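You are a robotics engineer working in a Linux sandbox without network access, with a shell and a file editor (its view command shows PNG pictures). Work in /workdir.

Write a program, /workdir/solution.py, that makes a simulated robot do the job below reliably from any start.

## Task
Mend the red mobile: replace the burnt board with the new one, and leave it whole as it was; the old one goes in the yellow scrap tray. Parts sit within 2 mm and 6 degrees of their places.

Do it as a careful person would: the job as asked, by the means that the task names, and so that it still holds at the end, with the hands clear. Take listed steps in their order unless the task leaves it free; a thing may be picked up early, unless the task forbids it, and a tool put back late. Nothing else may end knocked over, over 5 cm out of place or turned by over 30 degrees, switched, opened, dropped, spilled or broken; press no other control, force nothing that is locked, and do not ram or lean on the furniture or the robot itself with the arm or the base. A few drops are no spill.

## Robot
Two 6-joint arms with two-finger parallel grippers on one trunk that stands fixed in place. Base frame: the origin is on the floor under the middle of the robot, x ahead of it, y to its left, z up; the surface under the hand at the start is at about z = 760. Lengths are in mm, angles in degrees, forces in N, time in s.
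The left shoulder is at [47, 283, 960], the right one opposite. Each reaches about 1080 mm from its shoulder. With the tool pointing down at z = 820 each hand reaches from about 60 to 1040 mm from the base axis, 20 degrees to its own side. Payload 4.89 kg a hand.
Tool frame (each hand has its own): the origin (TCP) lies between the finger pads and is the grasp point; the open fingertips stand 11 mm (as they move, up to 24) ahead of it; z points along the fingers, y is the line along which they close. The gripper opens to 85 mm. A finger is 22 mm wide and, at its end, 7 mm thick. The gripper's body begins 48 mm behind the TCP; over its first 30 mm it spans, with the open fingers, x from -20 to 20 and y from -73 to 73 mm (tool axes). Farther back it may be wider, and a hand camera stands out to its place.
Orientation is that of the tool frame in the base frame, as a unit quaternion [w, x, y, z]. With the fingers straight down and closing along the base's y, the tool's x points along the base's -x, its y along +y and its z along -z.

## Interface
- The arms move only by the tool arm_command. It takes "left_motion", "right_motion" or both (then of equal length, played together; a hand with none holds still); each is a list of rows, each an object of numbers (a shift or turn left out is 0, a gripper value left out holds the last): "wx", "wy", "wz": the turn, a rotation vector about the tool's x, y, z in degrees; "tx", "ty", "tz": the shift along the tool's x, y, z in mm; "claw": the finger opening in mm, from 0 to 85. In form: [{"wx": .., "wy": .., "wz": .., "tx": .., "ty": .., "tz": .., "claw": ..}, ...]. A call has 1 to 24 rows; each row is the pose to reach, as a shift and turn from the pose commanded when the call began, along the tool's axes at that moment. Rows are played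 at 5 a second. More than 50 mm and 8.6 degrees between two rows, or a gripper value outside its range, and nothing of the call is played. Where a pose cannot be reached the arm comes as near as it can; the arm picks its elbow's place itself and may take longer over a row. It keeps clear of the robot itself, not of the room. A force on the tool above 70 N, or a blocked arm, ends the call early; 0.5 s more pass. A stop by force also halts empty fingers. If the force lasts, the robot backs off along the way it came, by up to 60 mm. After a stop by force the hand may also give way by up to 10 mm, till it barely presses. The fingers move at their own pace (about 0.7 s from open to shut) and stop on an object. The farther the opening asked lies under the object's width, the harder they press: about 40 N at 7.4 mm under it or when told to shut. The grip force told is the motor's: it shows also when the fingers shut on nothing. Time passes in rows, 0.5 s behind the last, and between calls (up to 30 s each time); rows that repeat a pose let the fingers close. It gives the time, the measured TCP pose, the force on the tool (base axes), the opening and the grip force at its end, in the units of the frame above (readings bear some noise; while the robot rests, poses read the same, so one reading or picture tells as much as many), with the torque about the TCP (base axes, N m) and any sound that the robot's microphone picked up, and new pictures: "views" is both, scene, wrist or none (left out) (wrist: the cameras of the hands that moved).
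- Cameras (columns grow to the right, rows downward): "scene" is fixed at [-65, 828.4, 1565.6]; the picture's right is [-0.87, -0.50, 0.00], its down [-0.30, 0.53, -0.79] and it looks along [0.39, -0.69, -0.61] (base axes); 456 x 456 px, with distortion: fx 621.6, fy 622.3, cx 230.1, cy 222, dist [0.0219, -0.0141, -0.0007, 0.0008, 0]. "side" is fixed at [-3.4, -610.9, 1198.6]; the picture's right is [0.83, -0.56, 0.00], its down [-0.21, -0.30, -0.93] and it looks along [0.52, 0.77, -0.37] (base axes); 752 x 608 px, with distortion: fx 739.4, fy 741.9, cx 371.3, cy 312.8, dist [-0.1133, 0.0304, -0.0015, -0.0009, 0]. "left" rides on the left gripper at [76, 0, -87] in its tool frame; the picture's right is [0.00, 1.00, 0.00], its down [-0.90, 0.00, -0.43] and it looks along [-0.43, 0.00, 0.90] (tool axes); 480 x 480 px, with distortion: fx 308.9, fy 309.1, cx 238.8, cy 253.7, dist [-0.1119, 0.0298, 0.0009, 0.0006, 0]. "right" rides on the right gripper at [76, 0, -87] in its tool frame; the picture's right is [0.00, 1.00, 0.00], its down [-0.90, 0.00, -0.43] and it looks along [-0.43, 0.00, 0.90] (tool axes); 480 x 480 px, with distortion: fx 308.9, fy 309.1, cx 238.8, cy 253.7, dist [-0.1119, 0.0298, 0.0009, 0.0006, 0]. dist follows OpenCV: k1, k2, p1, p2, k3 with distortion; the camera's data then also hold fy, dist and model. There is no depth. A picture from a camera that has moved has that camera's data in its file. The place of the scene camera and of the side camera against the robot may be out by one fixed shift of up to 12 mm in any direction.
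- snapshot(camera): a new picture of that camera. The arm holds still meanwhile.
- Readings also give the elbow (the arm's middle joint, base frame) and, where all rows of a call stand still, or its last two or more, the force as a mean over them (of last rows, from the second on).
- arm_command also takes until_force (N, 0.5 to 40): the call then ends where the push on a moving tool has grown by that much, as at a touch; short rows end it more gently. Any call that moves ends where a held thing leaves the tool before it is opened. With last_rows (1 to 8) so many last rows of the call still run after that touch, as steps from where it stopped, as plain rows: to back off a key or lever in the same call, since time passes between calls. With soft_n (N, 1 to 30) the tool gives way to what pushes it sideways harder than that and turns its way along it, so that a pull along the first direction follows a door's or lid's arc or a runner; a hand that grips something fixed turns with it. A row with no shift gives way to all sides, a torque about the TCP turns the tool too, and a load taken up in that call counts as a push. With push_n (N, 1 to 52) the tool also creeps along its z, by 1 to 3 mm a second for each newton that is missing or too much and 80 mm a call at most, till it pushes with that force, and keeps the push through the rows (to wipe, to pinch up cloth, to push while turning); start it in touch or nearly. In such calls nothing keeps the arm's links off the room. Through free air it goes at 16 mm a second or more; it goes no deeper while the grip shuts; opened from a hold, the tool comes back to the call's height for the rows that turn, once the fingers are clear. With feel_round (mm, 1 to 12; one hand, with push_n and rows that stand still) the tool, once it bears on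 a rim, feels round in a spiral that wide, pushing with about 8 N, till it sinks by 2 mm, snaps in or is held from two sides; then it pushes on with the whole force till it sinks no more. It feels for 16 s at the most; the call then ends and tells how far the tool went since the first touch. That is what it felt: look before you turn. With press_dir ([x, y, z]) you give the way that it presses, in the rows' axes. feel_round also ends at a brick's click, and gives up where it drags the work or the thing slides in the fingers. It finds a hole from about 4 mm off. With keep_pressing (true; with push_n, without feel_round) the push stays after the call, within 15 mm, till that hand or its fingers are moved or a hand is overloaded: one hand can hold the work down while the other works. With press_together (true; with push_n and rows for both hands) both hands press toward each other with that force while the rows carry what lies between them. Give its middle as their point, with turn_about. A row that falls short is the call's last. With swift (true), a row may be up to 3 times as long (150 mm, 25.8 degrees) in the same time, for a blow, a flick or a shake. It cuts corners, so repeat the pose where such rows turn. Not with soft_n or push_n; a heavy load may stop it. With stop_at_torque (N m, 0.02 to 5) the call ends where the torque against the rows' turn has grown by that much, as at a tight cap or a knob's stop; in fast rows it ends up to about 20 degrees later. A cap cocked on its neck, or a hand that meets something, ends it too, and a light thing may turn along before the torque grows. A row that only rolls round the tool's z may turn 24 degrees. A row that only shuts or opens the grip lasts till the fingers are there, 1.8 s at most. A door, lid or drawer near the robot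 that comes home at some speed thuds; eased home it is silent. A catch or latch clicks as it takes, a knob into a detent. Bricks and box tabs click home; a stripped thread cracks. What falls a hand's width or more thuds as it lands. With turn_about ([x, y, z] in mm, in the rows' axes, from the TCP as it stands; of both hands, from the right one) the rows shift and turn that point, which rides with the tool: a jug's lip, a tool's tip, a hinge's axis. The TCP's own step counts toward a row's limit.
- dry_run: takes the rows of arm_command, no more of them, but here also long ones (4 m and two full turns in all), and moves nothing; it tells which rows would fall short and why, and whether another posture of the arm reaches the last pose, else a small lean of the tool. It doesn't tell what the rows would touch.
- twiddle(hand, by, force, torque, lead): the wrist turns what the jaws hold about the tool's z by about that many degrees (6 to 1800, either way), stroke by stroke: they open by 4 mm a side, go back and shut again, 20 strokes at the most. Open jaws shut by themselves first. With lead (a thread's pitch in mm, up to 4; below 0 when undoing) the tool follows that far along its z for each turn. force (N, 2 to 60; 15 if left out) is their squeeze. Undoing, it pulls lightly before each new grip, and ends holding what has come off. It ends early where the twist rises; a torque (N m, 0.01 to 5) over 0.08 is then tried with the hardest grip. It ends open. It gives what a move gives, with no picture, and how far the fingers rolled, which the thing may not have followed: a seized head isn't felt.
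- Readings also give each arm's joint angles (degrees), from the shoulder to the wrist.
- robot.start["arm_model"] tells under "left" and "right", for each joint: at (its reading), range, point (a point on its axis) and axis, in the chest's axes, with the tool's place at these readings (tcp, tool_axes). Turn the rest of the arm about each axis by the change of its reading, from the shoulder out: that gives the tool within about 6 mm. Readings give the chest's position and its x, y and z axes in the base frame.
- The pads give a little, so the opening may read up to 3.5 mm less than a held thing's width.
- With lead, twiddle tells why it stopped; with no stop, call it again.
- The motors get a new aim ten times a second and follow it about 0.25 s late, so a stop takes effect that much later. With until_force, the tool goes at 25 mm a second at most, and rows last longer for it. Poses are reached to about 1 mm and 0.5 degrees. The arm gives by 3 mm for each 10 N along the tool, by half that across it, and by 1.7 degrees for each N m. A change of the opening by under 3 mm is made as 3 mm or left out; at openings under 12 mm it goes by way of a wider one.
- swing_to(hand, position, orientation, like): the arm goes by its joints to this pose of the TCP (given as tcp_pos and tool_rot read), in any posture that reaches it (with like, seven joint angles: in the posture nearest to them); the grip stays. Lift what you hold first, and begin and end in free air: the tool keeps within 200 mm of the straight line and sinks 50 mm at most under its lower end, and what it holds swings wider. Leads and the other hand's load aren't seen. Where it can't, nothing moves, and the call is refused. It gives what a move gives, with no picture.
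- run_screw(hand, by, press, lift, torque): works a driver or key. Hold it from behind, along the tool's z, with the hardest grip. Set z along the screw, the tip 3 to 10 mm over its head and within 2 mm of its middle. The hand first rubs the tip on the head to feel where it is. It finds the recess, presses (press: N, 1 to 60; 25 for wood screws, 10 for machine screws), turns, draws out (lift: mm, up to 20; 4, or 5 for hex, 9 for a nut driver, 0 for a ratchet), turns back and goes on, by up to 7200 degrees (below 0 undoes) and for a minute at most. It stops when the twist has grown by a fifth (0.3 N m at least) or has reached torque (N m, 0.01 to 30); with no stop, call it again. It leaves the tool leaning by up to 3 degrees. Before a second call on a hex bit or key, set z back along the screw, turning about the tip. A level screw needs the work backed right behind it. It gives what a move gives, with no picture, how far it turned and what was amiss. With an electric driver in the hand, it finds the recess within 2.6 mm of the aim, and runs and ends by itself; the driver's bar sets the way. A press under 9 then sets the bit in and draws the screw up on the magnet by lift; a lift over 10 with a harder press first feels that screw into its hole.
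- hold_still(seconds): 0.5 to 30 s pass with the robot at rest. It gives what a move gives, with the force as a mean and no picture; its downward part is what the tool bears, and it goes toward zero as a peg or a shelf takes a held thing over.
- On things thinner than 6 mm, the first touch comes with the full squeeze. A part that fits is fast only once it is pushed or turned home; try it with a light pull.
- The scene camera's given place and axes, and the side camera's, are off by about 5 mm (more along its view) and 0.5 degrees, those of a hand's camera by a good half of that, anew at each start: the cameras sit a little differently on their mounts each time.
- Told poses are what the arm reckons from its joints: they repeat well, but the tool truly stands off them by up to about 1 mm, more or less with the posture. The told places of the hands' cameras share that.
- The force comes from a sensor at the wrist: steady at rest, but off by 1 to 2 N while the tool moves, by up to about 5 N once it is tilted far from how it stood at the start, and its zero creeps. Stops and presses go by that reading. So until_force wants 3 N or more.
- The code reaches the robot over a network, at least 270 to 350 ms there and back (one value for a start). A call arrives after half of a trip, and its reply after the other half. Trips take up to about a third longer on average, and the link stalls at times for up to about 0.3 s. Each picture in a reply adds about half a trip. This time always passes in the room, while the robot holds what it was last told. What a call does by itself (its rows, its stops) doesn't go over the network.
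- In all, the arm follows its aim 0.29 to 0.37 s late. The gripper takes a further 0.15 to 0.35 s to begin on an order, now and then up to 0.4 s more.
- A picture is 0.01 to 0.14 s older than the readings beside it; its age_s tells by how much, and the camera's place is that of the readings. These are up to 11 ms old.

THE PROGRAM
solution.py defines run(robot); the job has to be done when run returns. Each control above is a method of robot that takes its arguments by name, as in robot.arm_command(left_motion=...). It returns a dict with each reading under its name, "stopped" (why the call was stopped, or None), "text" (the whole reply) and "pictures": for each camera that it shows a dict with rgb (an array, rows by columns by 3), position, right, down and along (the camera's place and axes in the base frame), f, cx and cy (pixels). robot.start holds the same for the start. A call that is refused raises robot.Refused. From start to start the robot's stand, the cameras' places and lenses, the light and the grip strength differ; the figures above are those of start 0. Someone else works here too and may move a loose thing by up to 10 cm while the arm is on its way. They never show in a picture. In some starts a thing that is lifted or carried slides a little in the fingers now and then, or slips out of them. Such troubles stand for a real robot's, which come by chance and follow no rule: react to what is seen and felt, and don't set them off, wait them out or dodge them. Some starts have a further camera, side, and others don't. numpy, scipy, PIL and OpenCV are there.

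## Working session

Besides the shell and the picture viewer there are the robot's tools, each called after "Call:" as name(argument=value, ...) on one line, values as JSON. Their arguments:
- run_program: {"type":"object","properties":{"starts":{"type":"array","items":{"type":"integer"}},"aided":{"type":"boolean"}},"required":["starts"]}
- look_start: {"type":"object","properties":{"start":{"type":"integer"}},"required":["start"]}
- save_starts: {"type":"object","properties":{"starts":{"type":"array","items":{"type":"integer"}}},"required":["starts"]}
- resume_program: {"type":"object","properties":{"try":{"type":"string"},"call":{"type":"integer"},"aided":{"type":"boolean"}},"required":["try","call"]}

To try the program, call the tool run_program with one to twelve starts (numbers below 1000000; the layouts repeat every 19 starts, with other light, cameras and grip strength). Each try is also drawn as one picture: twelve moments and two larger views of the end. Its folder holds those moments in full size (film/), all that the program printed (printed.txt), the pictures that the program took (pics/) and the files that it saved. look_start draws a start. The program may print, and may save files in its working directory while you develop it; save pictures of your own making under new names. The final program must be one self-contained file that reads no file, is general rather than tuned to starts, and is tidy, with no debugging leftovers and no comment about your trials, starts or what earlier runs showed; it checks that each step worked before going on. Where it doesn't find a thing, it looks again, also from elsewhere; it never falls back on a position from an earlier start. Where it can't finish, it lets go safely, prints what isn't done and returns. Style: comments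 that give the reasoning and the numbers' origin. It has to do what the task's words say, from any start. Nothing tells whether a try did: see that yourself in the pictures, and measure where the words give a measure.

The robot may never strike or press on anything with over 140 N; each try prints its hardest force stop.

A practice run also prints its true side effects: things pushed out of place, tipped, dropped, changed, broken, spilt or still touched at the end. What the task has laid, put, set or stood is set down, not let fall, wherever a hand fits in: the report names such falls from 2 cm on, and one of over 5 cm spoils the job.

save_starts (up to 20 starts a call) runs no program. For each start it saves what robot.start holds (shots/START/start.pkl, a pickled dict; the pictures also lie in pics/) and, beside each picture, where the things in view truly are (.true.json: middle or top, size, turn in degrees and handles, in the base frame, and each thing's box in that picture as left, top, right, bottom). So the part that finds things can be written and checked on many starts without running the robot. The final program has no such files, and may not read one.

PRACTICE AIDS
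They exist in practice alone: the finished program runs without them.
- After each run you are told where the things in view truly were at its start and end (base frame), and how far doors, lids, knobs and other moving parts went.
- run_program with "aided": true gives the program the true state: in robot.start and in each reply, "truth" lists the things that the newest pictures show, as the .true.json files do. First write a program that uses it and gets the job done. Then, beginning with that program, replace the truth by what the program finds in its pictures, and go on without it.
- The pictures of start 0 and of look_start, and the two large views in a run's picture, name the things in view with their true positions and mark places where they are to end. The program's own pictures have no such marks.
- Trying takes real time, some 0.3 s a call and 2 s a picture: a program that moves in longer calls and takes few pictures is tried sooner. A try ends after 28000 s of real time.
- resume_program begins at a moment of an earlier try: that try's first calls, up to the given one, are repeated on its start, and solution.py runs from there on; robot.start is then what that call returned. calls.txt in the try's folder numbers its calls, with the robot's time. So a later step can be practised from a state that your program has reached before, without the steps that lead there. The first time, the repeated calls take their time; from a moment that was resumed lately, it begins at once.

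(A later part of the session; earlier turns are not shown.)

```bash
cd /workdir/dev; cat build.sh; cat p1.py
```

```text
cd /workdir/dev
cat p1.py p2.py p3.py > core.py
if [ "$1" = final ]; then cp core.py ../solution.py; else cat core.py trace.py | sed "s/^_INJECT = {}/_INJECT = dict($1)/" > ../solution.py; fi
python3 -m py_compile ../solution.py; python3 -m pyflakes core.py 2>/dev/null; wc -l core.py
"""Replace the burnt board of the red mobile with the new one.

The left hand does all the work and sees by its own camera.  Cover, aerial clip and battery
come off and are laid on the mat, the burnt board goes into the scrap tray, and the new board,
battery, clip and cover go in.  Things are found by their colours and then measured by fitting
their edges.  The pockets are tighter than the arm is exact, so the last millimetre is felt.

Lengths are in mm, angles in degrees, forces in N; a pose is a 4 x 4 matrix.
"""
import math
from contextlib import suppress
from dataclasses import dataclass, replace

import cv2
import numpy as np
from numpy.linalg import inv, norm
from scipy.optimize import least_squares
from scipy.spatial.transform import Rotation


# ---------------------------------------------------------------------------------- geometry

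def pose(place=(0, 0, 0), axes=np.eye(3)):
    T = np.eye(4)
    T[:3, :3], T[:3, 3] = axes, place
    return T


def shift(x=0, y=0, z=0):
    return pose((x, y, z))


def turn(x=0, y=0, z=0):
    return pose(axes=Rotation.from_rotvec([x, y, z], degrees=True).as_matrix())


def step(six):
    """The pose for a shift and a rotation vector; steps() is its inverse."""
    return shift(*six[:3]) @ turn(*six[3:])


def steps(T):
    return np.r_[T[:3, 3], Rotation.from_matrix(T[:3, :3]).as_rotvec(degrees=True)]


def apply(T, points):
    return np.asarray(points, float) @ T[:3, :3].T + T[:3, 3]


def flat(x, y, z, yaw):
    return shift(x, y, z) @ turn(z=yaw)


def yaw_of(T):
    return math.degrees(math.atan2(-T[0, 1], T[1, 1]))


def tilt_of(T):
    return math.degrees(math.acos(np.clip(T[2, 2], -1, 1)))


def pierces(eye, points, T, low, high):
    """Whether the line of sight to each point runs through the box low..high of frame T."""
    eye = apply(inv(T), eye)
    rays = apply(inv(T), points) - eye + 1e-9
    a, b = (low - eye) / rays, (high - eye) / rays
    enter, leave = np.minimum(a, b).max(-1), np.maximum(a, b).min(-1)
    return (enter < leave) & (enter < 1) & (leave > 0)


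# The tool over a thing: fingers down, closing along the thing's x, camera on its +y side.
OVER = turn(z=-90) @ turn(y=180)


def finger_reach(opening):
    """How far the fingertips stand ahead of the TCP: the fingers swing forward as they close.
    The values are heights at which the tips touch a flat surface."""
    return np.interp(opening, [14, 25, 38, 47, 60, 85], [24.2, 24.0, 22.8, 21.4, 18.9, 10.8])


# ------------------------------------------------------------------------------- the things
# Each thing has its frame in the middle of its underside, z up, y toward the loudspeaker end
# of the mobile.  The sizes are the things' own, measured by triangulation with the hand camera.

# Colours as the camera shows them once it is balanced on the mat.
MAT_RGB = (110, 130, 138)
PALETTE = [("mat", MAT_RGB), ("mat", (78, 92, 98)), ("blue", (66, 78, 105)),
           ("red", (173, 60, 60)), ("orange", (205, 127, 55)), ("orange", (150, 88, 42)),
           ("yellow", (210, 167, 50)), ("yellow", (158, 124, 38)),
           ("white", (213, 209, 200)), ("white", (160, 154, 145)),
           ("green", (54, 107, 66)), ("green", (105, 160, 118)),
           ("dark", (56, 54, 54)), ("dark", (87, 78, 57)), ("dark", (70, 50, 40))]

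# Mixes of red, green and blue that are higher inside an edge than outside it.
LIGHT, WARM, RED, GOLD = (0.33, 0.34, 0.33), (0.5, 0.5, -1), (1, -1, 0), (0, 1, 0)
DARK, COOL, UNRED = (-0.33, -0.34, -0.33), (-0.5, -1, 1), (-1, 1, 0)


def edge_table(xy, normals, z, mix, wall):
    """One row for each edge point: place (3), outward normal (3), mix (3), height of the
    wall under the edge."""
    ones = np.ones((len(xy), 1))
    return np.c_[xy, z * ones, normals, 0 * ones, mix * ones, wall * ones]


def rectangle(x0, x1, y0, y1, z, mix, wall=0, corner=1, gap=2.5, sides=(0, 1, 2, 3)):
    """Edge points on the sides (-x, +x, -y, +y) of a level rectangle."""
    def spaced(a, b):
        return np.linspace(a + corner, b - corner, max(2, round((b - a - 2 * corner) / gap)))
    lines = [([(x0, y) for y in spaced(y0, y1)], (-1, 0)), ([(x1, y) for y in spaced(y0, y1)], (1, 0)),
             ([(x, y0) for x in spaced(x0, x1)], (0, -1)), ([(x, y1) for x in spaced(x0, x1)], (0, 1))]
    return np.vstack([edge_table(xy, [normal] * len(xy), z, mix, wall)
                      for xy, normal in (lines[side] for side in sides)])


def arc(x, y, radius, z, mix, wall=0, start=0, sweep=360, count=16):
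    angles = np.radians(start + sweep * (np.arange(count) + 0.5) / count)
    normals = np.c_[np.cos(angles), np.sin(angles)]
    return edge_table((x, y) + radius * normals, normals, z, mix, wall)


def moved(edges, y, z):
    return edges + np.r_[0, y, z, np.zeros(7)]


@dataclass(frozen=True)
class Grip:
    y: float                # where along the part
    width: float
    tips: float             # the fingertips' height over the part's underside
    endwise: bool = False   # the fingers close along the part's y instead of its x

    def tool(self, T):
        """The tool's pose on a part at T; endwise, the way round that the wrist reaches."""
        yaw = math.copysign(90, 45 - yaw_of(T)) if self.endwise else 0
        return T @ shift(0, self.y, self.tips + finger_reach(self.width)) @ turn(z=yaw) @ OVER


@dataclass(frozen=True, eq=False)
class Thing:
    name: str
    size: tuple             # half width, half length, height
    patches: list           # seen from above, painted in order: x0, x1, y0, y1, colour, weight
    edges: np.ndarray = None
    seat: tuple = None      # y and z of its place in the holder's frame
    grips: tuple = ()       # the first for the work, the others to get it out of a tight spot
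    snap_push: float = 0    # the most that a snap fit is pressed with; 0 if it lies loose
    marks: np.ndarray = None  # edges to go by in the hand, if the pads shade its outline

    def box(self, T, margin=1.0):
        x, y, z = self.size
        return T, np.array([-x - margin, -y - margin, 0]), np.array([x + margin, y + margin, z])


# The grips are as deep as the rims round each pocket allow, since the last 2.5 mm of a
# fingertip are rounded and don't hold.  A board is taken by the block that stands on it:
# its own edges lie down in the shell.
BOARD_GRIPS = Grip(30.5, 28, 2.8), Grip(30.2, 14.5, 3.3, endwise=True)
SHIELD_EDGES = np.vstack([rectangle(-6.55, 6.55, -31, -10.9, 2.45, LIGHT),
                          rectangle(-6.55, 6.55, -6, 14.1, 2.45, LIGHT)])
SHIELD_PATCHES = [(-6.5, 6.5, -31, -11, "white", 0.17), (-6.5, 6.5, -6, 14, "white", 0.17)]

COVER = Thing(
    "cover", (23.25, 55.9, 11.4),
    [(-30, 30, -63, 63, "red", -0.5), (-23, 23, -56, 56, "red", 0.85), (8, 14, 40, 46, "dark", 0.15)],
    np.vstack([rectangle(-23.25, 23.25, -55.9, 55.9, 11.4, RED, 11, corner=9),
               arc(11.07, 43.14, 4.3, 11.4, UNRED)]
              + [arc(15.25 * sx, 47.9 * sy, 8, 11.4, RED, 11, start, 90, 4)
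                 for sx, sy, start in ((1, 1, 0), (-1, 1, 90), (-1, -1, 180), (1, -1, 270))]),
    seat=(0, 20.2), grips=(Grip(0, 47, 2.6), Grip(0, 47, 7), Grip(35, 47, 4), Grip(-35, 47, 4)), snap_push=36)
CLIP = Thing(
    "aerial clip", (16.42, 6.7, 6.15),
    [(-22, 22, -13, 13, "orange", -0.6), (-16.5, 16.5, -7, 7, "orange", 1)],
    rectangle(-16.42, 16.42, -6.7, 7.1, 6.15, RED, gap=1.5),
    seat=(18, 23.8), grips=(Grip(2, 33, 1.5), Grip(0, 13.6, 1.5, endwise=True)), snap_push=26,
    marks=np.vstack([rectangle(3.03 * i - 0.76, 3.03 * i + 0.76, -4.55, 4.55, 6.15, GOLD, corner=0.6, gap=3)
                     for i in range(-4, 5)]))
BATTERY = Thing(
    "battery", (16.9, 26.42, 5.75),
    [(-23, 23, -32, 32, "white", -0.5), (-17, 17, -26.5, 22, "white", 0.7), (-17, 17, 22, 26.5, "yellow", 0.3)],
    np.vstack([rectangle(-16.9, 16.9, -26.42, 21.8, 5.75, LIGHT, 5.5, sides=(0, 1, 2)),
               rectangle(-16.9, 16.9, -26.42, 21.8, 5.75, (0, 0, 1), sides=(3,)),
               rectangle(-16.9, 16.9, 21.8, 26.42, 5.75, WARM, 5.5, sides=(0, 1, 3))]),
    seat=(-20, 22.05), grips=(Grip(0, 34, 2), Grip(0, 53, 1.5, endwise=True)))
BURNT_BOARD = Thing(
    "burnt board", (19, 39, 7.6),
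    [(-19, 19, -39, 39, "dark", 0.4), (-14, 14, 23, 37, "dark", 0.26)] + SHIELD_PATCHES,
    SHIELD_EDGES, seat=(-12, 20), grips=BOARD_GRIPS)
NEW_BOARD = Thing(
    "new board", (19, 39, 7.6),
    [(-25, 25, -45, 45, "green", -0.3), (-19, 19, -39, 39, "green", 0.45), (-14, 14, 23, 37, "white", 0.21)]
    + SHIELD_PATCHES,
    np.vstack([SHIELD_EDGES, rectangle(-13.83, 13.83, 22.95, 37.45, 7.6, LIGHT, 6)]),
    seat=(-12, 20), grips=BOARD_GRIPS)
TRAY = Thing(
    "scrap tray", (60, 75, 18), [(-69, 69, -84, 84, "yellow", -0.6), (-60, 60, -75, 75, "yellow", 1)])

# The blue holder with its brass jaws and clamp knob; the mobile's shell is fast in it.
HOLDER_EDGES = np.vstack([
    rectangle(-39.75, 39.75, -79.9, 79.9, 15.9, COOL, 16, gap=5),
    rectangle(25.3, 29.9, -16.9, 16.9, 19, WARM, 3), rectangle(-29.9, -25.3, -16.9, 16.9, 19, WARM, 3),
    rectangle(-13.4, 13.4, 57.9, 62.5, 19, WARM, 3), rectangle(-13.4, 13.4, -62.5, -57.9, 19, WARM, 3)])
HOLDER_PATCHES = [(-47, 47, -87, 87, "blue", -0.3), (-40, 40, -80, 80, "blue", 0.6), (-30, 30, -63, 63, "blue", 0),
                  (-5, 5, -97, -86, "yellow", 0.1)]
PHONE = Thing(
    "mobile", (39.75, 79.9, 19),
    HOLDER_PATCHES + [(-13, 13, 58, 62.5, "yellow", 0.1), (-15, -1, 34, 48, "white", 0.2)],
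    np.vstack([HOLDER_EDGES, arc(-8.06, 41.15, 7.53, 24.25, LIGHT, 1), arc(-8.06, 41.15, 5, 24.25, DARK)]))
CLOSED_PHONE = replace(
    PHONE, patches=HOLDER_PATCHES + [(-23, 23, -56, 56, "red", 0.3)],
    edges=np.vstack([HOLDER_EDGES, moved(COVER.edges, *COVER.seat)]))
SHELL_BOX = np.array([-24, -56.5, 16]), np.array([24, 56.5, 22])


# ----------------------------------------------------------------------------------- seeing

# A fit's share of edge points on edges: about 0.9 for the right thing, else 0.5 at the most.
GOOD_FIT, SURE_FIT = 0.6, 0.8
# A colour match's score: about 0.8 for the right thing, less in glare, 0.45 at most for others.
GOOD_MATCH, SURE_MATCH = 0.5, 0.62


def linear(rgb):
    """Undo the camera's gamma: a blurred edge is symmetric only in linear light.  The scale
    keeps steps near mid grey the size that they have in the picture."""
    return (np.asarray(rgb, np.float32) / 128) ** 2.2 * (128 / 2.2)


def hues(light):
    """Red share, green share and log brightness, each over its spread within one surface."""
    rgb = np.maximum(light, 0.05) ** (1 / 2.2)
    total = rgb.sum(-1)
    return np.stack([rgb[..., 0] / total / 0.02, rgb[..., 1] / total / 0.02, np.log(total) / 0.25], -1)


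def colour_maps(light):
    """For each colour name, where the picture is nearest to that colour."""
    seen = hues(light)
    nearest = np.argmin([((seen - hues(linear(rgb))) ** 2).sum(-1) for _, rgb in PALETTE], 0)
    names = np.array([name for name, _ in PALETTE])[nearest]
    return {name: names == name for name, _ in PALETTE}


class View:
    """A picture of the hand camera, with the tool's pose and opening at that moment."""

    def __init__(self, picture, tool, opening, mount, gain):
        self.light = linear(picture["rgb"]) * np.float32(gain)
        u, _, vt = np.linalg.svd(np.array([picture["right"], picture["down"], picture["along"]]).T)
        self.told = pose(picture["position"], u @ vt)
        self.camera = self.told @ mount
        self.focal = np.array([picture["f"], picture["fy"]])
        self.centre = np.array([picture["cx"], picture["cy"]])
        self.dist = picture["dist"]
        self.tool = tool
        # What the hand hides: the gripper's body, and on each side a fingertip and its links.
        half, tip = opening / 2, finger_reach(opening)
        self.screens = [(tool, np.array([-40, -80, -120]), np.array([28, 80, -46]))]
        for side in (tool, tool @ turn(z=180)):
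            self.screens += [(side, np.array([-12, half + 0.6, tip - 40]), np.array([12, half + 9, tip + 0.8])),
                             (side, np.array([-21, half - 1, -70]), np.array([21, 80, tip - 33]))]

    def project(self, points, camera=None):
        local = apply(inv(self.camera if camera is None else camera), points)
        x, y = (np.clip(local[..., i] / np.maximum(local[..., 2], 1), -1.5, 1.5) for i in (0, 1))
        k1, k2, p1, p2, k3 = self.dist
        r2 = x * x + y * y
        scale = 1 + r2 * (k1 + r2 * (k2 + r2 * k3))
        return np.stack([x * scale + 2 * p1 * x * y + p2 * (r2 + 2 * x * x),
                         y * scale + 2 * p2 * x * y + p1 * (r2 + 2 * y * y)], -1) * self.focal + self.centre

    def shows(self, points, screens=()):
        pixels = self.project(points)
        shown = ((pixels > 4) & (pixels < np.array(self.light.shape[1::-1]) - 5)).all(-1)
        for screen in [*self.screens, *screens]:
            shown &= ~pierces(self.camera[:3, 3], points, *screen)
        return shown

    def sample(self, pixels):
        grid = pixels.reshape(len(pixels), -1, 2).astype(np.float32)
        values = cv2.remap(self.light, grid, None, cv2.INTER_CUBIC, borderMode=cv2.BORDER_REPLICATE)
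        return values.reshape(*pixels.shape[:-1], 3)


class Plan:
    """The level plane at height z as seen from straight above, sorted by colour."""
    CELL = 1.5

    def __init__(self, view, middle, reach, z):
        along = np.arange(-reach, reach, self.CELL)
        x, y = np.meshgrid(middle[0] + along, middle[1] + along)
        self.points = np.stack([x, y, np.full(x.shape, z)], -1)
        self.shown = view.shows(self.points)
        self.light = cv2.GaussianBlur(view.sample(view.project(self.points)), (3, 3), 0.6)
        self.colours = {name: where & self.shown for name, where in colour_maps(self.light).items()}

    def match(self, thing, handicap, usual_yaw):
        """The place (score, x, y, yaw) where the thing's patches fit best; a perfect match
        scores 1.  Of two directions that look alike, the one nearer the usual yaw wins."""
        reach = math.ceil(max(math.hypot(x, y) for p in thing.patches for x in p[:2] for y in p[2:4]) / self.CELL)
        x, y = np.meshgrid(*[np.arange(-reach, reach + 1) * self.CELL] * 2)
        best, best_yaw = np.full(self.shown.shape, -1.0), np.zeros(self.shown.shape)
        for off in range(-180, 180, 6):
            c, s = math.cos(math.radians(usual_yaw + off)), math.sin(math.radians(usual_yaw + off))
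            u, v = c * x + s * y, c * y - s * x
            painted = np.full(x.shape, -1)
            for i, (x0, x1, y0, y1, _, _) in enumerate(thing.patches):
                painted[(u >= x0) & (u < x1) & (v >= y0) & (v < y1)] = i
            kernels = {}
            for i, (*_, colour, weight) in enumerate(thing.patches):
                kernels[colour] = kernels.get(colour, 0) + (painted == i) * weight / (painted == i).sum()
            score = sum(cv2.filter2D(self.colours[colour].astype(np.float32), -1, kernel.astype(np.float32),
                                     borderType=cv2.BORDER_CONSTANT) for colour, kernel in kernels.items())
            score -= 0.04 * abs(off) / 180
            best_yaw[score > best] = usual_yaw + off
            best = np.maximum(best, score)
        best -= handicap
        cell = np.unravel_index(best.argmax(), best.shape)
        return best[cell], *self.points[cell][:2], best_yaw[cell]


class Edges:
    """What a view shows across each edge point of a thing at pose T, up to span pixels off."""

    def __init__(self, view, edges, T, screens, span):
        points, outward, up = apply(T, edges[:, :3]), edges[:, 3:6] @ T[:3, :3].T, T[:3, 2]
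        pixels = view.project(points)
        along = view.project(points + 0.1 * np.cross(up, outward)) - pixels
        along /= norm(along, axis=1, keepdims=True) + 1e-9
        across = along[:, ::-1] * (1, -1)
        across *= np.sign(((view.project(points + 0.1 * outward) - pixels) * across).sum(1))[:, None]
        # Where the wall under an edge faces the camera, the edge parts the lit top from that
        # wall; a wall under 3 pixels wide runs together with its edge and would bias it.
        wall = ((view.project(points - up * edges[:, 9:]) - pixels) * across).sum(1)
        mix = np.where(wall[:, None] > 2.5, LIGHT, edges[:, 6:9])
        use = view.shows(points, screens) & ((wall < 0.8) | (wall > 3))
        offsets = np.arange(-span - 1.5, span + 1.6, 0.5)
        strips = view.sample(pixels[:, None, None] + across[:, None, None] * offsets[:, None, None]
                             + along[:, None, None] * np.array([[-1], [0], [1]])).mean(2)
        profile = cv2.GaussianBlur(np.einsum("nsc,nc->ns", strips, mix), (7, 1), 1.0)[use]
        self.view, self.local, self.pixels, self.across = view, edges[use, :3], pixels[use], across[use]
        self.slope, self.offsets = profile[:, :-2] - profile[:, 2:], offsets[1:-1]
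        # The steepest fall, placed between the samples by a parabola.  Grain stays under 1.5.
        k = self.slope[:, 2:-2].argmax(1) + 2
        a, b, c = (self.slope[np.arange(len(k)), k + i] for i in (-1, 0, 1))
        self.found = (b >= a) & (b >= c) & (b > 1.5)
        self.offset = self.offsets[k] + 0.25 * (a - c) / np.minimum(a - 2 * b + c, -1e-6)

    def travel(self, T, camera=None):
        """How far each point lies across its edge if the thing is at T instead."""
        return ((self.view.project(apply(T, self.local), camera) - self.pixels) * self.across).sum(1)

    def misfit(self, T, camera=None):
        """Residuals for least squares; those well over 0.4 pixels count as strays."""
        miss = (self.travel(T, camera) - self.offset)[self.found] / 0.4
        return 0.4 * np.sign(miss) * np.sqrt(np.log1p(miss ** 2))

    def support(self, T, changes):
        """For each small change of T, how much edge lies under the points."""
        rates = np.array([self.travel(T @ step(d)) for d in 0.1 * np.eye(6)]) / 0.1
        strength = self.slope.clip(0) / self.slope.max(1, keepdims=True).clip(3)
        cells = np.rint((changes @ rates - self.offsets[0]) * 2).astype(int).clip(0, len(self.offsets) - 1)
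        return strength[np.arange(len(strength)), cells].sum(1)


def fit(edges, views, guess, spread, screens=()):
    """Fit a thing's edges to the views.  spread is how far off the guess may be along and about
    the thing's axes.  Gives the pose and the share of the edge points that lie on edges."""
    spread, random = np.array(spread, float), np.random.default_rng(0)

    def look(change, span):
        return [Edges(view, edges, guess @ step(change), screens, span) for view in views]

    # A random search, drawn ever tighter round the best so far, keeps clear of false edges.
    seen, change = look(np.zeros(6), 24), np.zeros(6)
    if sum(len(e.local) for e in seen) < 15:
        return guess, 0.0
    for scale in (1, 0.5, 0.25, 0.1):
        tries = np.vstack([change, change + random.normal(size=(1500, 6)) * spread * scale])
        scores = sum(e.support(guess, tries) for e in seen) - 0.5 * ((tries / spread) ** 2).sum(1)
        change = tries[scores.argmax()]
    for span in (3, 2, 1.5):
        seen = look(change, span)
        change = least_squares(
            lambda d: np.concatenate([e.misfit(guess @ step(d)) for e in seen] + [d / spread * 0.5]),
            change, method="lm", xtol=1e-4, ftol=1e-4).x
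    shares = [np.mean(e.found & (abs(e.offset) < 0.8)) for e in look(change, 2) if len(e.local) >= 15]
    return guess @ step(change), min(shares, default=0.0)


def best_fit(edges, views, guesses, spread, screens=()):
    """Fit from one guess after the other, until a fit leaves no doubt; gives the best."""
    best = guesses[0], 0.0
    for guess in guesses:
        if best[1] < SURE_FIT:
            best = max(best, fit(edges, views, guess, spread, screens), key=lambda found: found[1])
    return best
```

```bash
cd /workdir/dev; cat p2.py
```

```text
# ----------------------------------------------------------------------------------- moving

class Trouble(Exception):
    """A step didn't work out; it may work when it is begun anew."""


CAMERA_PLACE, CAMERA_AXIS = np.array([76, 0, -87]), np.array([-0.43, 0, 0.90])


def viewpoint(T, distance, lean=0):
    """The tool pose from which the camera looks at the origin of T."""
    return T @ OVER @ turn(y=-lean) @ shift(*-(CAMERA_PLACE + distance * CAMERA_AXIS))


class Hand:
    """Moves one arm to poses in the base frame."""

    def __init__(self, robot, side):
        self.robot, self.side, self.reply = robot, side, robot.start
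        # Rows count from the commanded pose, which isn't told: aim follows it, and is drawn
        # toward the readings by a running mean, as these scatter about it by some 0.3 mm.
        self.aim, self.readings = self.tool, 1
        self.sounds = []

    def read(self, name):
        return self.reply[f"{self.side}_{name}"]

    @property
    def tool(self):
        w, x, y, z = self.read("tool_rot")
        return pose(self.read("tcp_pos"), Rotation.from_quat([x, y, z, w]).as_matrix())

    def play(self, changes, opening=None, **options):
        """Play one call's rows.  Tells whether they ended at a touch."""
        rows = [dict(zip(("tx", "ty", "tz", "wx", "wy", "wz"), map(float, change))) for change in changes]
        if opening is not None:
            rows = [dict(row, claw=float(opening)) for row in rows]
        try:
            self.reply = self.robot.arm_command(**{f"{self.side}_motion": rows}, **options)
        except self.robot.Refused as refusal:
            raise Trouble(f"the robot refuses a move ({refusal})") from refusal
        self.sounds += [self.reply["heard"]] if "heard" in self.reply else []
        stop = self.reply["stopped"]
        if stop or "push_n" in options:
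            # The commanded pose is now the measured one, but for the arm's give of 0.3 mm a newton.
            self.aim, self.readings = self.tool @ shift(z=0.3 * options.get("push_n", 0)), 0
        else:
            self.aim, self.readings = self.aim @ step(changes[-1]), min(self.readings + 1, 4)
            self.aim = self.aim @ step(steps(inv(self.aim) @ self.tool) / self.readings)
        if stop and "as much as was asked" not in stop:
            raise Trouble(stop)
        if "out of reach" in self.reply["text"]:
            self.readings = 0
            raise Trouble("a pose is out of the arm's reach")
        return bool(stop)

    def move(self, target, pace=30, opening=None, **options):
        """Go straight to the target in rows of pace mm and 7 degrees at most, and come to rest."""
        while True:
            change = steps(inv(self.aim) @ target)
            count = max(1, math.ceil(max(norm(change[:3]) / pace, norm(change[3:]) / 7)))
            rows = [change * min(1, k / count) for k in range(1, min(count + 1, 24) + 1)]
            touched = self.play(rows, opening, **options)
            if touched or count < 24:
                return touched

    def rise(self, height):
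        if self.aim[2, 3] < height - 1:
            self.move(shift(z=height - self.aim[2, 3]) @ self.aim, pace=10)

    def travel(self, target, height, pace=30, opening=None):
        """Go to the target, at least at the given height on the way across."""
        self.rise(height)
        self.move(shift(z=max(0, height - target[2, 3])) @ target, pace, opening)
        if target[2, 3] < height:
            self.move(target, 10)

    def feel(self, target, pace=0.8):
        """Go toward the target until something is touched.  3 N is the least that the wrist
        tells from motion; at 0.8 mm a row the stop's delay adds about as much again."""
        return self.move(target, pace, until_force=3)

    def grip(self, opening):
        self.play([np.zeros(6)], opening)
        return self.read("opening")

    def press(self, force, rows=8):
        """Push along the fingers, giving way sideways so that the work can centre itself."""
        self.play(np.zeros((rows, 6)), push_n=force, soft_n=3)

    def wiggle(self):
        """Press lightly and circle out to 2.2 mm.  A part that rests on its pocket's rim drops
        in on the way; from then on the hand yields at 2 N, too little to shift the holder."""
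        k = np.arange(22)
        radius, angle = 0.6 + 1.6 * np.minimum(1, k / 14), k * 2 * math.pi / 7
        rows = np.zeros((24, 6))
        rows[:22, :2] = np.c_[radius * np.cos(angle), radius * np.sin(angle)]
        self.play(rows, push_n=4, soft_n=2)
```

```bash
cd /workdir/dev; cat p3.py
```

```text
# ---------------------------------------------------------------------------------- the job

TABLE_Z, MAT_THICKNESS, TRAY_FLOOR = 760, 6, 4
# Parts are carried with their underside this high over the mat: 6 mm over all that the open
# mobile holds, and low enough that a part which slips out takes no harm.
CARRY = 37
CLEAR = 64              # TCP over the mat at which the fingertips pass over everything on it
FINGER_GAP = 5          # between each open finger and the part
LOOK = 160              # from the camera to what it measures: 2 pixels a millimetre
SURVEY = 170            # TCP over the mat when searching: the picture spans the mat's depth
# Where the parts wait, in the holder's frame.  A part that slips out sideways over the holder's
# 16 mm step may roll onto its back, while lengthwise it only comes to lean there.  So cover and
# battery cross that step lengthwise, and the little clip stays on the shell's deck.
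WAITING = {COVER: flat(-112, -60, 0, 90), BATTERY: flat(-100, 50, 0, 90), CLIP: shift(-0.5, 43, 23)}
# The corners of the gripper's body and of its camera, which come low when the tool leans.
HAND_CORNERS = [(0, -73, -48), (0, 73, -48), (95, 0, -72)]
TRIES = 6


def off_mat(plan):
    """The handicap for each place in a search: none on the mat, some on the table within 10 cm
    of it, and a full one behind it, where the leaflet shows pictures of the parts."""
    bare = cv2.erode(plan.colours["mat"].astype(np.uint8), np.ones((3, 3)))
    count, labels, stats, _ = cv2.connectedComponentsWithStats(bare)
    mat = np.zeros(bare.shape, np.uint8)
    if count > 1:
        largest = labels == 1 + stats[1:, cv2.CC_STAT_AREA].argmax()
        cv2.fillConvexPoly(mat, cv2.convexHull(cv2.findNonZero(largest.astype(np.uint8))), 1)
    cells = round(100 / plan.CELL)
    near = cv2.dilate(mat, np.ones((2 * cells, cells)), anchor=(0, cells))
    return np.select([mat > 0, near > 0], [0, 0.2], 1)


def corners(part, T):
    x, y, _ = part.size
    return apply(T, [(x, y, 0), (-x, y, 0), (-x, -y, 0), (x, -y, 0)])


class Repair:
    def __init__(self, robot):
        self.robot, self.hand = robot, Hand(robot, "left")
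        self.mount, self.gain = np.eye(4), np.ones(3)       # corrections of the camera
        self.level = TABLE_Z + MAT_THICKNESS                # the mat's top, as the arm reckons
        self.phone = None
        self.inside = [BURNT_BOARD, BATTERY, CLIP, COVER]   # in their seats, from the bottom up
        self.lying = {}                                     # where the other things were last seen
        self.held = self.grip = self.in_hand = self.taken_from = None

    # ---- what is known

    def seat(self, part):
        return self.phone @ shift(0, *part.seat)

    def where(self, thing):
        if thing is self.held:
            return self.hand.tool @ self.in_hand
        return self.seat(thing) if thing in self.inside else self.lying.get(thing)

    def phone_model(self):
        return CLOSED_PHONE if COVER in self.inside else PHONE

    def screens(self, thing, height):
        """The parts that may hide a thing whose underside is at this height."""
        others = [*self.inside, *self.lying, *([self.held] if self.held else [])]
        return [other.box(self.where(other)) for other in others
                if other not in (thing, TRAY) and self.where(other)[2, 3] > height + 1]

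    def phone_screens(self):
        closed = COVER in self.inside
        return ([COVER.box(self.seat(COVER) @ shift(z=-1), -1)] if closed else
                self.screens(PHONE, self.level) + [(self.phone, *SHELL_BOX)])

    # ---- looking

    def look(self):
        picture = self.robot.snapshot(camera="left")["pictures"]["left"]
        return View(picture, self.hand.tool, self.hand.read("opening"), self.mount, self.gain)

    def look_from(self, tool):
        self.hand.travel(tool, self.level + CLEAR, opening=85)
        return self.look()

    def look_twice(self, T, top):
        """Two views 60 mm apart, for depth.  The wrist keeps its posture between them, so that
        the arm's own error is the same in both."""
        middle = flat(*T[:2, 3], max(T[2, 3] + top, self.level + 8), yaw_of(T))
        sides = sorted((shift(x=-30), shift(x=30)), key=lambda s: norm((middle @ s - self.hand.aim)[:2, 3]))
        return [self.look_from(viewpoint(middle @ side, LOOK)) for side in sides]

    def survey(self, x, y):
        """A wide view with the point x, y in its middle."""
        return self.look_from(flat(x, y, self.level + SURVEY, yaw_of(self.phone)) @ shift(y=30) @ OVER)

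    def spot(self, view, thing, usual_yaw, rests):
        """The best match for a thing in a view as (score, pose), lying at one of these heights."""
        matches = []
        for rest in rests:
            z = self.level + rest + 0.7 * thing.size[2]
            eye, along = view.camera[:3, 3], view.camera[:3, 2]
            plan = Plan(view, eye + along * (z - eye[2]) / along[2], 0.9 * (eye[2] - z), z)
            score, x, y, yaw = plan.match(thing, off_mat(plan), usual_yaw)
            matches.append((score, flat(x, y, self.level + rest, yaw)))
        return max(matches, key=lambda match: match[0])

    def search(self, thing, last):
        """Find a thing: first where it was last seen, then all along the mat."""
        lookouts = [self.phone @ shift(-50, y) for y in (0, 130, -130, 250, -250)]
        lookouts.sort(key=lambda T: norm((T - last)[:2, 3]))
        # A part may have fallen onto the holder or the mobile.
        rests = (0, 8, 16, 24) if thing.grips else (0,)
        best = (0, None)
        for lookout in [last] + lookouts:
            best = max(best, self.spot(self.survey(*lookout[:2, 3]), thing, yaw_of(last), rests),
                       key=lambda match: match[0])
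            if best[0] > SURE_MATCH:
                break
        if best[0] < GOOD_MATCH:
            raise Trouble(f"the {thing.name} isn't to be seen")
        return best[1]

    def check_phone(self, views):
        """Measure the mobile anew, since the holder slides easily.  Tells whether it is there."""
        T, share = fit(self.phone_model().edges, views, self.phone, (3, 3, 0.1, 0.05, 0.05, 2), self.phone_screens())
        if share > GOOD_FIT:
            self.phone = flat(*T[:2, 3], self.level, yaw_of(T))
        return share > GOOD_FIT

    def view_phone(self, y):
        """Two views of the mobile about the point y of its axis, wherever it has got to."""
        for _ in range(3):
            views = self.look_twice(self.phone @ shift(0, y, 20), 6)
            if self.check_phone(views):
                return views
            self.phone = self.search(self.phone_model(), self.phone)
        raise Trouble("the mobile can't be measured")

    def measure(self, part, views, guess):
        """The pose of a part near the guess, or None.  A part that lies level within what the
        views can tell is taken to lie level, and on the mat if it is as near to that."""
        screens = self.screens(part, guess[2, 3])
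        T, share = fit(part.edges, views, guess, (2.5, 2.5, 3, 4, 4, 3), screens)
        if share < GOOD_FIT:
            # A part that has fallen may lean on the holder, lengthwise or across.
            leans = [turn()] + [lean for a in (13, -13, 27, -27) for lean in (turn(x=a), turn(y=1.3 * a))]
            T, share = best_fit(part.edges, views, [guess @ lean for lean in leans], (4, 4, 6, 6, 7, 4), screens)
        if share < GOOD_FIT:
            return None
        heights = corners(part, T)[:, 2]
        if np.ptp(heights) > 2:
            return T
        z = self.level if abs(heights.mean() - self.level) < 1.5 else heights.mean()
        return fit(part.edges, views, flat(*T[:2, 3], z, yaw_of(T)), (1, 1, 0.05, 0.05, 0.05, 1), screens)[0]

    def is_seated(self, part, proud=0):
        """Look whether a part lies in its pocket, or proud mm above that at most.  A pocket's
        rim would lift it by 1.5 mm or more."""
        views = self.view_phone(part.seat[0])
        # Depth from two views errs by up to 1 mm, but alike for all that they show.
        holder, _ = fit(self.phone_model().edges, views, self.phone, (1, 1, 2, 0.05, 0.05, 1), self.phone_screens())
        seat = holder @ shift(0, *part.seat)
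        T, share = fit(part.edges, views, seat, (2.5, 2.5, 3, 4, 4, 3), self.screens(part, seat[2, 3]))
        miss = corners(part, T) - corners(part, seat)
        return share > GOOD_FIT and norm(miss[:, :2], axis=1).max() < 2 and miss[:, 2].max() < 1.5 + proud

    def locate(self, part):
        """Measure where a part lies now, and search for it if it has gone from there."""
        if part in self.inside:
            if self.is_seated(part):
                return self.seat(part)
            self.inside.remove(part)
            self.lying[part] = self.seat(part)
        for _ in range(3):
            guess = self.lying[part]
            T = self.measure(part, self.look_twice(guess, part.size[2]), guess)
            self.lying[part] = self.search(part, guess) if T is None else T
            if T is not None:
                return T
        raise Trouble(f"the {part.name} can't be measured")

    def is_in_tray(self, part):
        T = self.locate(part)
        tray = self.lying[TRAY] = self.search(TRAY, self.lying[TRAY])
        # On the tray's wall, a corner would be at the wall's full height.
        return (abs(apply(inv(tray), corners(part, T))) < np.subtract(TRAY.size, (0, 0, 6))).all()

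    def free_place(self, part, wish):
        """A bare piece of mat for a part and the fingers beside it, as near the wish as may be."""
        wish = flat(*wish[:2, 3], self.level, yaw_of(wish))
        plan = Plan(self.survey(*wish[:2, 3]), wish[:2, 3], 200, self.level)
        # The spare rails have the mat's colour, but they throw shadows.
        brightness = plan.light.sum(-1)
        bare = plan.colours["mat"] & (brightness > 0.6 * cv2.morphologyEx(brightness, cv2.MORPH_CLOSE, np.ones((9, 9))))
        offsets = sorted(((x, y) for x in range(-150, 151, 6) for y in range(-150, 151, 6)), key=norm)
        for frame in (wish, flat(*wish[:3, 3], yaw_of(self.phone))):
            taken = apply(inv(frame), plan.points[~bare])[:, :2]
            for x, y in offsets:
                # An open finger needs 12 mm; the rest is for what a search can't see exactly.
                if not (abs(taken - (x, y)) < (part.size[0] + 20, part.size[1] + 6)).all(1).any():
                    return frame @ shift(x, y)
        raise Trouble(f"there is no room for the {part.name}")

    # ---- getting ready

    def find_phone(self):
        """Find the mobile, and balance the camera's colours on the mat that it lies on."""
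        for x, y in ((400, 60), (400, 260), (400, -140), (300, 60), (500, 60)):
            # From 1085 mm the fingers pass over the leaflet's top edge.
            self.hand.travel(shift(x, y, TABLE_Z + 240) @ OVER, 1085 if self.hand.aim[0, 3] > 520 else 0, opening=85)
            view = self.look()
            # The mat is one of the commonest colours in the picture: try them in turn.
            raw = view.light / np.float32(self.gain)
            cv2.setRNGSeed(0)
            _, labels, centres = cv2.kmeans(np.log(raw[::4, ::4].reshape(-1, 3) + 1), 6, None,
                                            (cv2.TERM_CRITERIA_MAX_ITER, 20, 0), 2, cv2.KMEANS_PP_CENTERS)
            for common in np.argsort(-np.bincount(labels.ravel()))[:4]:
                view.light = raw * linear(MAT_RGB) / np.exp(centres[common])
                score, T = self.spot(view, CLOSED_PHONE, 0, (0,))
                if score > GOOD_MATCH:
                    self.phone = T
                    beside = apply(T, [(x, y, 0) for x in range(-120, -59, 5) for y in range(-150, 151, 5)])
                    view.light = raw
                    self.gain = linear(MAT_RGB) / np.median(view.sample(view.project(beside)), 0)
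                    return
        raise Trouble("the red mobile isn't to be seen")

    def calibrate(self):
        """The camera sits a few millimetres off its told place.  Views of the mobile from all
        round show by how much, and a touch on its cover gives the height."""
        self.find_phone()
        top = self.seat(COVER) @ shift(z=COVER.size[2])
        guesses = [self.phone @ shift(x, y) for x in (0, -8, 8) for y in (0, -8, 8)]
        seen = []
        for x, yaw, lean in ((0, 100, 0), (0, 50, 0), (-30, 0, 0), (30, 0, 0), (0, 0, 20)):
            view = self.look_from(viewpoint(top @ shift(x=x) @ turn(z=yaw), LOOK, lean))
            T, share = best_fit(CLOSED_PHONE.edges, [view], guesses, (5, 5, 5, 0.5, 0.5, 2), self.phone_screens())
            if share < GOOD_FIT:
                raise Trouble("the mobile has moved")
            seen.append(Edges(view, CLOSED_PHONE.edges, T, [COVER.box(T @ shift(0, *COVER.seat) @ shift(z=-1), -1)], 1.5))

        def solve(level, doubt):
            def residuals(v):
                misses = [(e.travel(flat(*v[:4]), e.view.told @ step(v[4:])) - e.offset)[e.found] for e in seen]
                return np.concatenate(misses + [v[4:] / (3, 3, 3, 0.2, 0.2, 0.2), [(v[2] - level) / doubt]])
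            result = least_squares(residuals, np.r_[self.phone[:3, 3], yaw_of(self.phone), np.zeros(6)])
            if np.median(abs(result.fun)) > 0.8:
                raise Trouble("the mobile has moved")
            self.phone, self.level, self.mount = flat(*result.x[:4]), result.x[2], step(result.x[4:])

        solve(self.level, 10)
        level = self.probe(COVER) - COVER.seat[1] - COVER.size[2]
        if abs(level - self.level) > 3:
            raise Trouble("the cover isn't felt where it is seen")
        solve(level, 0.01)

    def probe(self, part):
        """Set the shut fingertips on a seated part; gives the height of its top."""
        top = self.seat(part) @ shift(z=part.size[2] + finger_reach(0)) @ OVER
        self.hand.travel(shift(z=7) @ top, self.level + CLEAR, opening=0)
        if not self.hand.feel(shift(z=-4) @ top):
            raise Trouble(f"the {part.name} isn't felt where it is seen")
        return self.hand.tool[2, 3] - finger_reach(0)

    def get_ready(self):
        # The right arm isn't needed: it waits beside its own shoulder, out of the left's way.
        idle = Hand(self.robot, "right")
        idle.travel(pose((340, -540, 1100), idle.aim[:3, :3]), 1100, pace=40)
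        self.calibrate()

    def gather(self):
        """See that the new board and the tray are at hand before the mobile is opened."""
        self.lying[NEW_BOARD] = self.search(NEW_BOARD, self.phone @ shift(-20, 150))
        self.lying[TRAY] = self.search(TRAY, self.phone @ shift(-20, -150))

    # ---- handling

    def take(self, part, grip):
        """Lift a part with this grip.  Tells whether there was room for the hand."""
        T, hand = self.locate(part), self.hand
        tool = grip.tool(T)
        if apply(tool, HAND_CORNERS)[:, 2].min() < self.level + 22:
            return False
        hand.travel(tool @ shift(z=-part.size[2] - 3), self.level + CLEAR + tilt_of(T),
                    opening=grip.width + 2 * FINGER_GAP)
        hand.feel(tool, pace=1.5)
        # A last look, as someone may have moved it meanwhile.
        now, share = fit(part.edges, [self.look()], T, (1.5, 1.5, 0.1, 0.1, 0.1, 1.5), self.screens(part, T[2, 3]))
        if share < GOOD_FIT - 0.1 or norm((now - T)[:3, 3]) > 2.5:
            raise Trouble(f"the {part.name} has moved")
        if (inv(tool) @ hand.tool)[2, 3] < -1.2:
            hand.move(hand.aim @ shift(z=-10), pace=5)
            return False
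        # 8 mm under the width gives the full squeeze; the pads give by up to 3.5 mm.
        if not -3.5 < hand.grip(grip.width - 8) - grip.width < 2.5:
            raise Trouble(f"the {part.name} isn't gripped")
        self.held, self.grip, self.in_hand, self.taken_from = part, grip, inv(hand.tool) @ now, T
        self.lying.pop(part, None)
        if part in self.inside:
            self.inside.remove(part)
        # Slowly until it is out of its pocket or snap fit.
        hand.move(shift(z=8) @ hand.aim, pace=1.5)
        self.hover(T, yaw_of(T))
        return True

    def pick(self, part):
        """Lift a part with its working grip.  If it is hemmed in, first set it out in the open."""
        if self.take(part, part.grips[0]):
            return
        if part in self.lying:
            place = self.free_place(part, self.lying[part])
            if any(self.take(part, grip) for grip in part.grips[1:]):
                self.set_down(place)
        if not self.take(part, part.grips[0]):
            raise Trouble(f"the fingers find no room beside the {part.name}")

    def check_grip(self):
        if self.hand.read("opening") < self.grip.width - 4:
            raise Trouble(f"the {self.held.name} has slipped out")

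    def carry(self, T):
        """Bring the held part to the pose T, keeping low."""
        tool = T @ inv(self.in_hand)
        self.hand.travel(tool, self.level + CARRY + (tool - T)[2, 3], pace=15)
        self.check_grip()

    def hover(self, T, yaw):
        """Hold the part level, at this yaw, at the carrying height over T."""
        self.carry(flat(*T[:2, 3], self.level + CARRY, yaw))

    def check_hold(self, view):
        """Measure how the part lies in the fingers: it may have slid or tipped.  The flat pads
        keep it centred and square, and only the clip is small enough to roll between them."""
        part = self.held
        edges, roll = (part.edges, 0.3) if part.marks is None else (part.marks, 3)
        T, share = fit(edges, [view], self.where(part), (0.6, 2, 2, 4, roll, 1))
        if share < GOOD_FIT - 0.1:
            raise Trouble(f"the {part.name} lies askew in the fingers")
        self.in_hand = inv(view.tool) @ T

    def release(self):
        part, hand = self.held, self.hand
        self.lying[part], self.held = self.where(part), None
        hand.grip(self.grip.width + 2 * FINGER_GAP)
        hand.move(shift(z=15) @ hand.aim, pace=5)

    def set_down(self, T):
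        """Lower the held part onto what is under T and let go of it there."""
        self.carry(shift(z=9) @ T)
        if not self.hand.feel(shift(z=-8) @ T @ inv(self.in_hand)):
            raise Trouble(f"nothing bears the {self.held.name}")
        self.check_grip()
        self.release()

    def let_go(self):
        """Put a held part back where it came from, open the fingers and lift the hand clear."""
        part, hand = self.held, self.hand
        if part:
            try:
                self.check_grip()
                self.set_down(self.taken_from)
            except Trouble:
                self.lying[part], self.held = self.where(part), None
        hand.grip(min(85, hand.read("opening") + 2 * FINGER_GAP))
        hand.rise(self.level + CLEAR)
        if part:
            self.locate(part)

    # ---- the steps

    def lay_aside(self, part):
        # A part that has slipped out onto the mat may as well wait there.
        if part in self.lying and self.locate(part)[2, 3] < self.level + 1:
            return
        room = None if part is CLIP else self.free_place(part, self.phone @ WAITING[part])
        self.pick(part)
        place = self.phone @ WAITING[part] if room is None else room
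        self.hover(self.where(part), yaw_of(place))
        self.set_down(place)

    def scrap(self, part):
        if part in self.lying and self.is_in_tray(part):
            return
        tray = self.lying[TRAY] = self.search(TRAY, self.lying[TRAY])
        place = flat(*tray[:2, 3], self.level + TRAY_FLOOR, yaw_of(self.phone))
        self.pick(part)
        self.hover(place, yaw_of(place))
        view = self.look()
        round_it = apply(place, [(x, y, 0) for x in (-36, -28, 28, 36) for y in range(-50, 51, 5)]
                         + [(x, y, 0) for x in range(-20, 21, 5) for y in (-52, 52)])
        yellow = colour_maps(view.sample(view.project(round_it)))["yellow"].ravel()
        if yellow[view.shows(round_it, [part.box(self.where(part), 4)])].mean() < 0.85:
            raise Trouble("the scrap tray has moved")
        self.set_down(place)
        if not self.is_in_tray(part):
            raise Trouble(f"the {part.name} isn't in the scrap tray")

    def put_in(self, part):
        hand = self.hand
        self.view_phone(part.seat[0])
        self.pick(part)
        self.hover(self.seat(part), yaw_of(self.where(part)))
        # Part and mobile are measured in one picture, so the camera's own errors cancel.
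        for height in (CARRY - part.seat[1], 7):
            self.carry(shift(z=height) @ self.seat(part))
            view = self.look()
            self.check_hold(view)
            if not self.check_phone([view]):
                raise Trouble("the mobile has moved")
        hand.sounds.clear()
        home = self.seat(part) @ inv(self.in_hand)
        hand.move(shift(z=6) @ home, pace=5)
        if not hand.feel(shift(z=-5) @ home):
            raise Trouble(f"the {part.name} meets nothing")
        hand.wiggle()
        if part.snap_push:
            # The pads hold a push about as large as their squeeze.
            self.snap(min(part.snap_push, 0.9 * hand.read("gripper_force")))
        else:
            hand.press(1.5, rows=3)
        self.check_grip()
        self.release()
        # Where the grip was too weak for that, the fingertips press it home from above.
        if part.snap_push and not self.snapped() and self.is_seated(part, proud=2):
            self.probe(part)
            self.snap(part.snap_push)
        if (part.snap_push and not self.snapped()) or not self.is_seated(part):
            raise Trouble(f"the {part.name} isn't home")
        del self.lying[part]
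        self.inside.append(part)

    def snapped(self):
        return bool(self.hand.sounds) and "snap" in self.hand.sounds[-1]

    def snap(self, limit):
        """Press ever harder until it is heard to snap home, then ease off."""
        for force in np.linspace(limit / 3, limit, 4):
            if not self.snapped():
                self.hand.press(force)
        self.hand.press(1.5)

    def attempt(self, action, *things):
        """Do a step, beginning it anew after trouble.  Tells whether it got done."""
        for _ in range(TRIES):
            try:
                action(*things)
                return True
            except Trouble as trouble:
                print(f"Trouble: {trouble}.")
            with suppress(Trouble):
                self.let_go()
        return False


def run(robot):
    repair = Repair(robot)
    plan = [("find the mobile", repair.get_ready), ("find the new board and the tray", repair.gather)]
    plan += [(f"take off the {part.name}", repair.lay_aside, part) for part in (COVER, CLIP, BATTERY)]
    plan += [("scrap the burnt board", repair.scrap, BURNT_BOARD)]
    plan += [(f"put in the {part.name}", repair.put_in, part) for part in (NEW_BOARD, BATTERY, CLIP, COVER)]
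    plan += [("see that the burnt board is still in the tray", repair.scrap, BURNT_BOARD)]
    while plan and repair.attempt(*plan[0][1:]):
        plan.pop(0)
    with suppress(Trouble):
        repair.hand.rise(repair.level + SURVEY)
    print("Not done: " + ", ".join(title for title, *_ in plan) + "." if plan else "The mobile is mended.")
```

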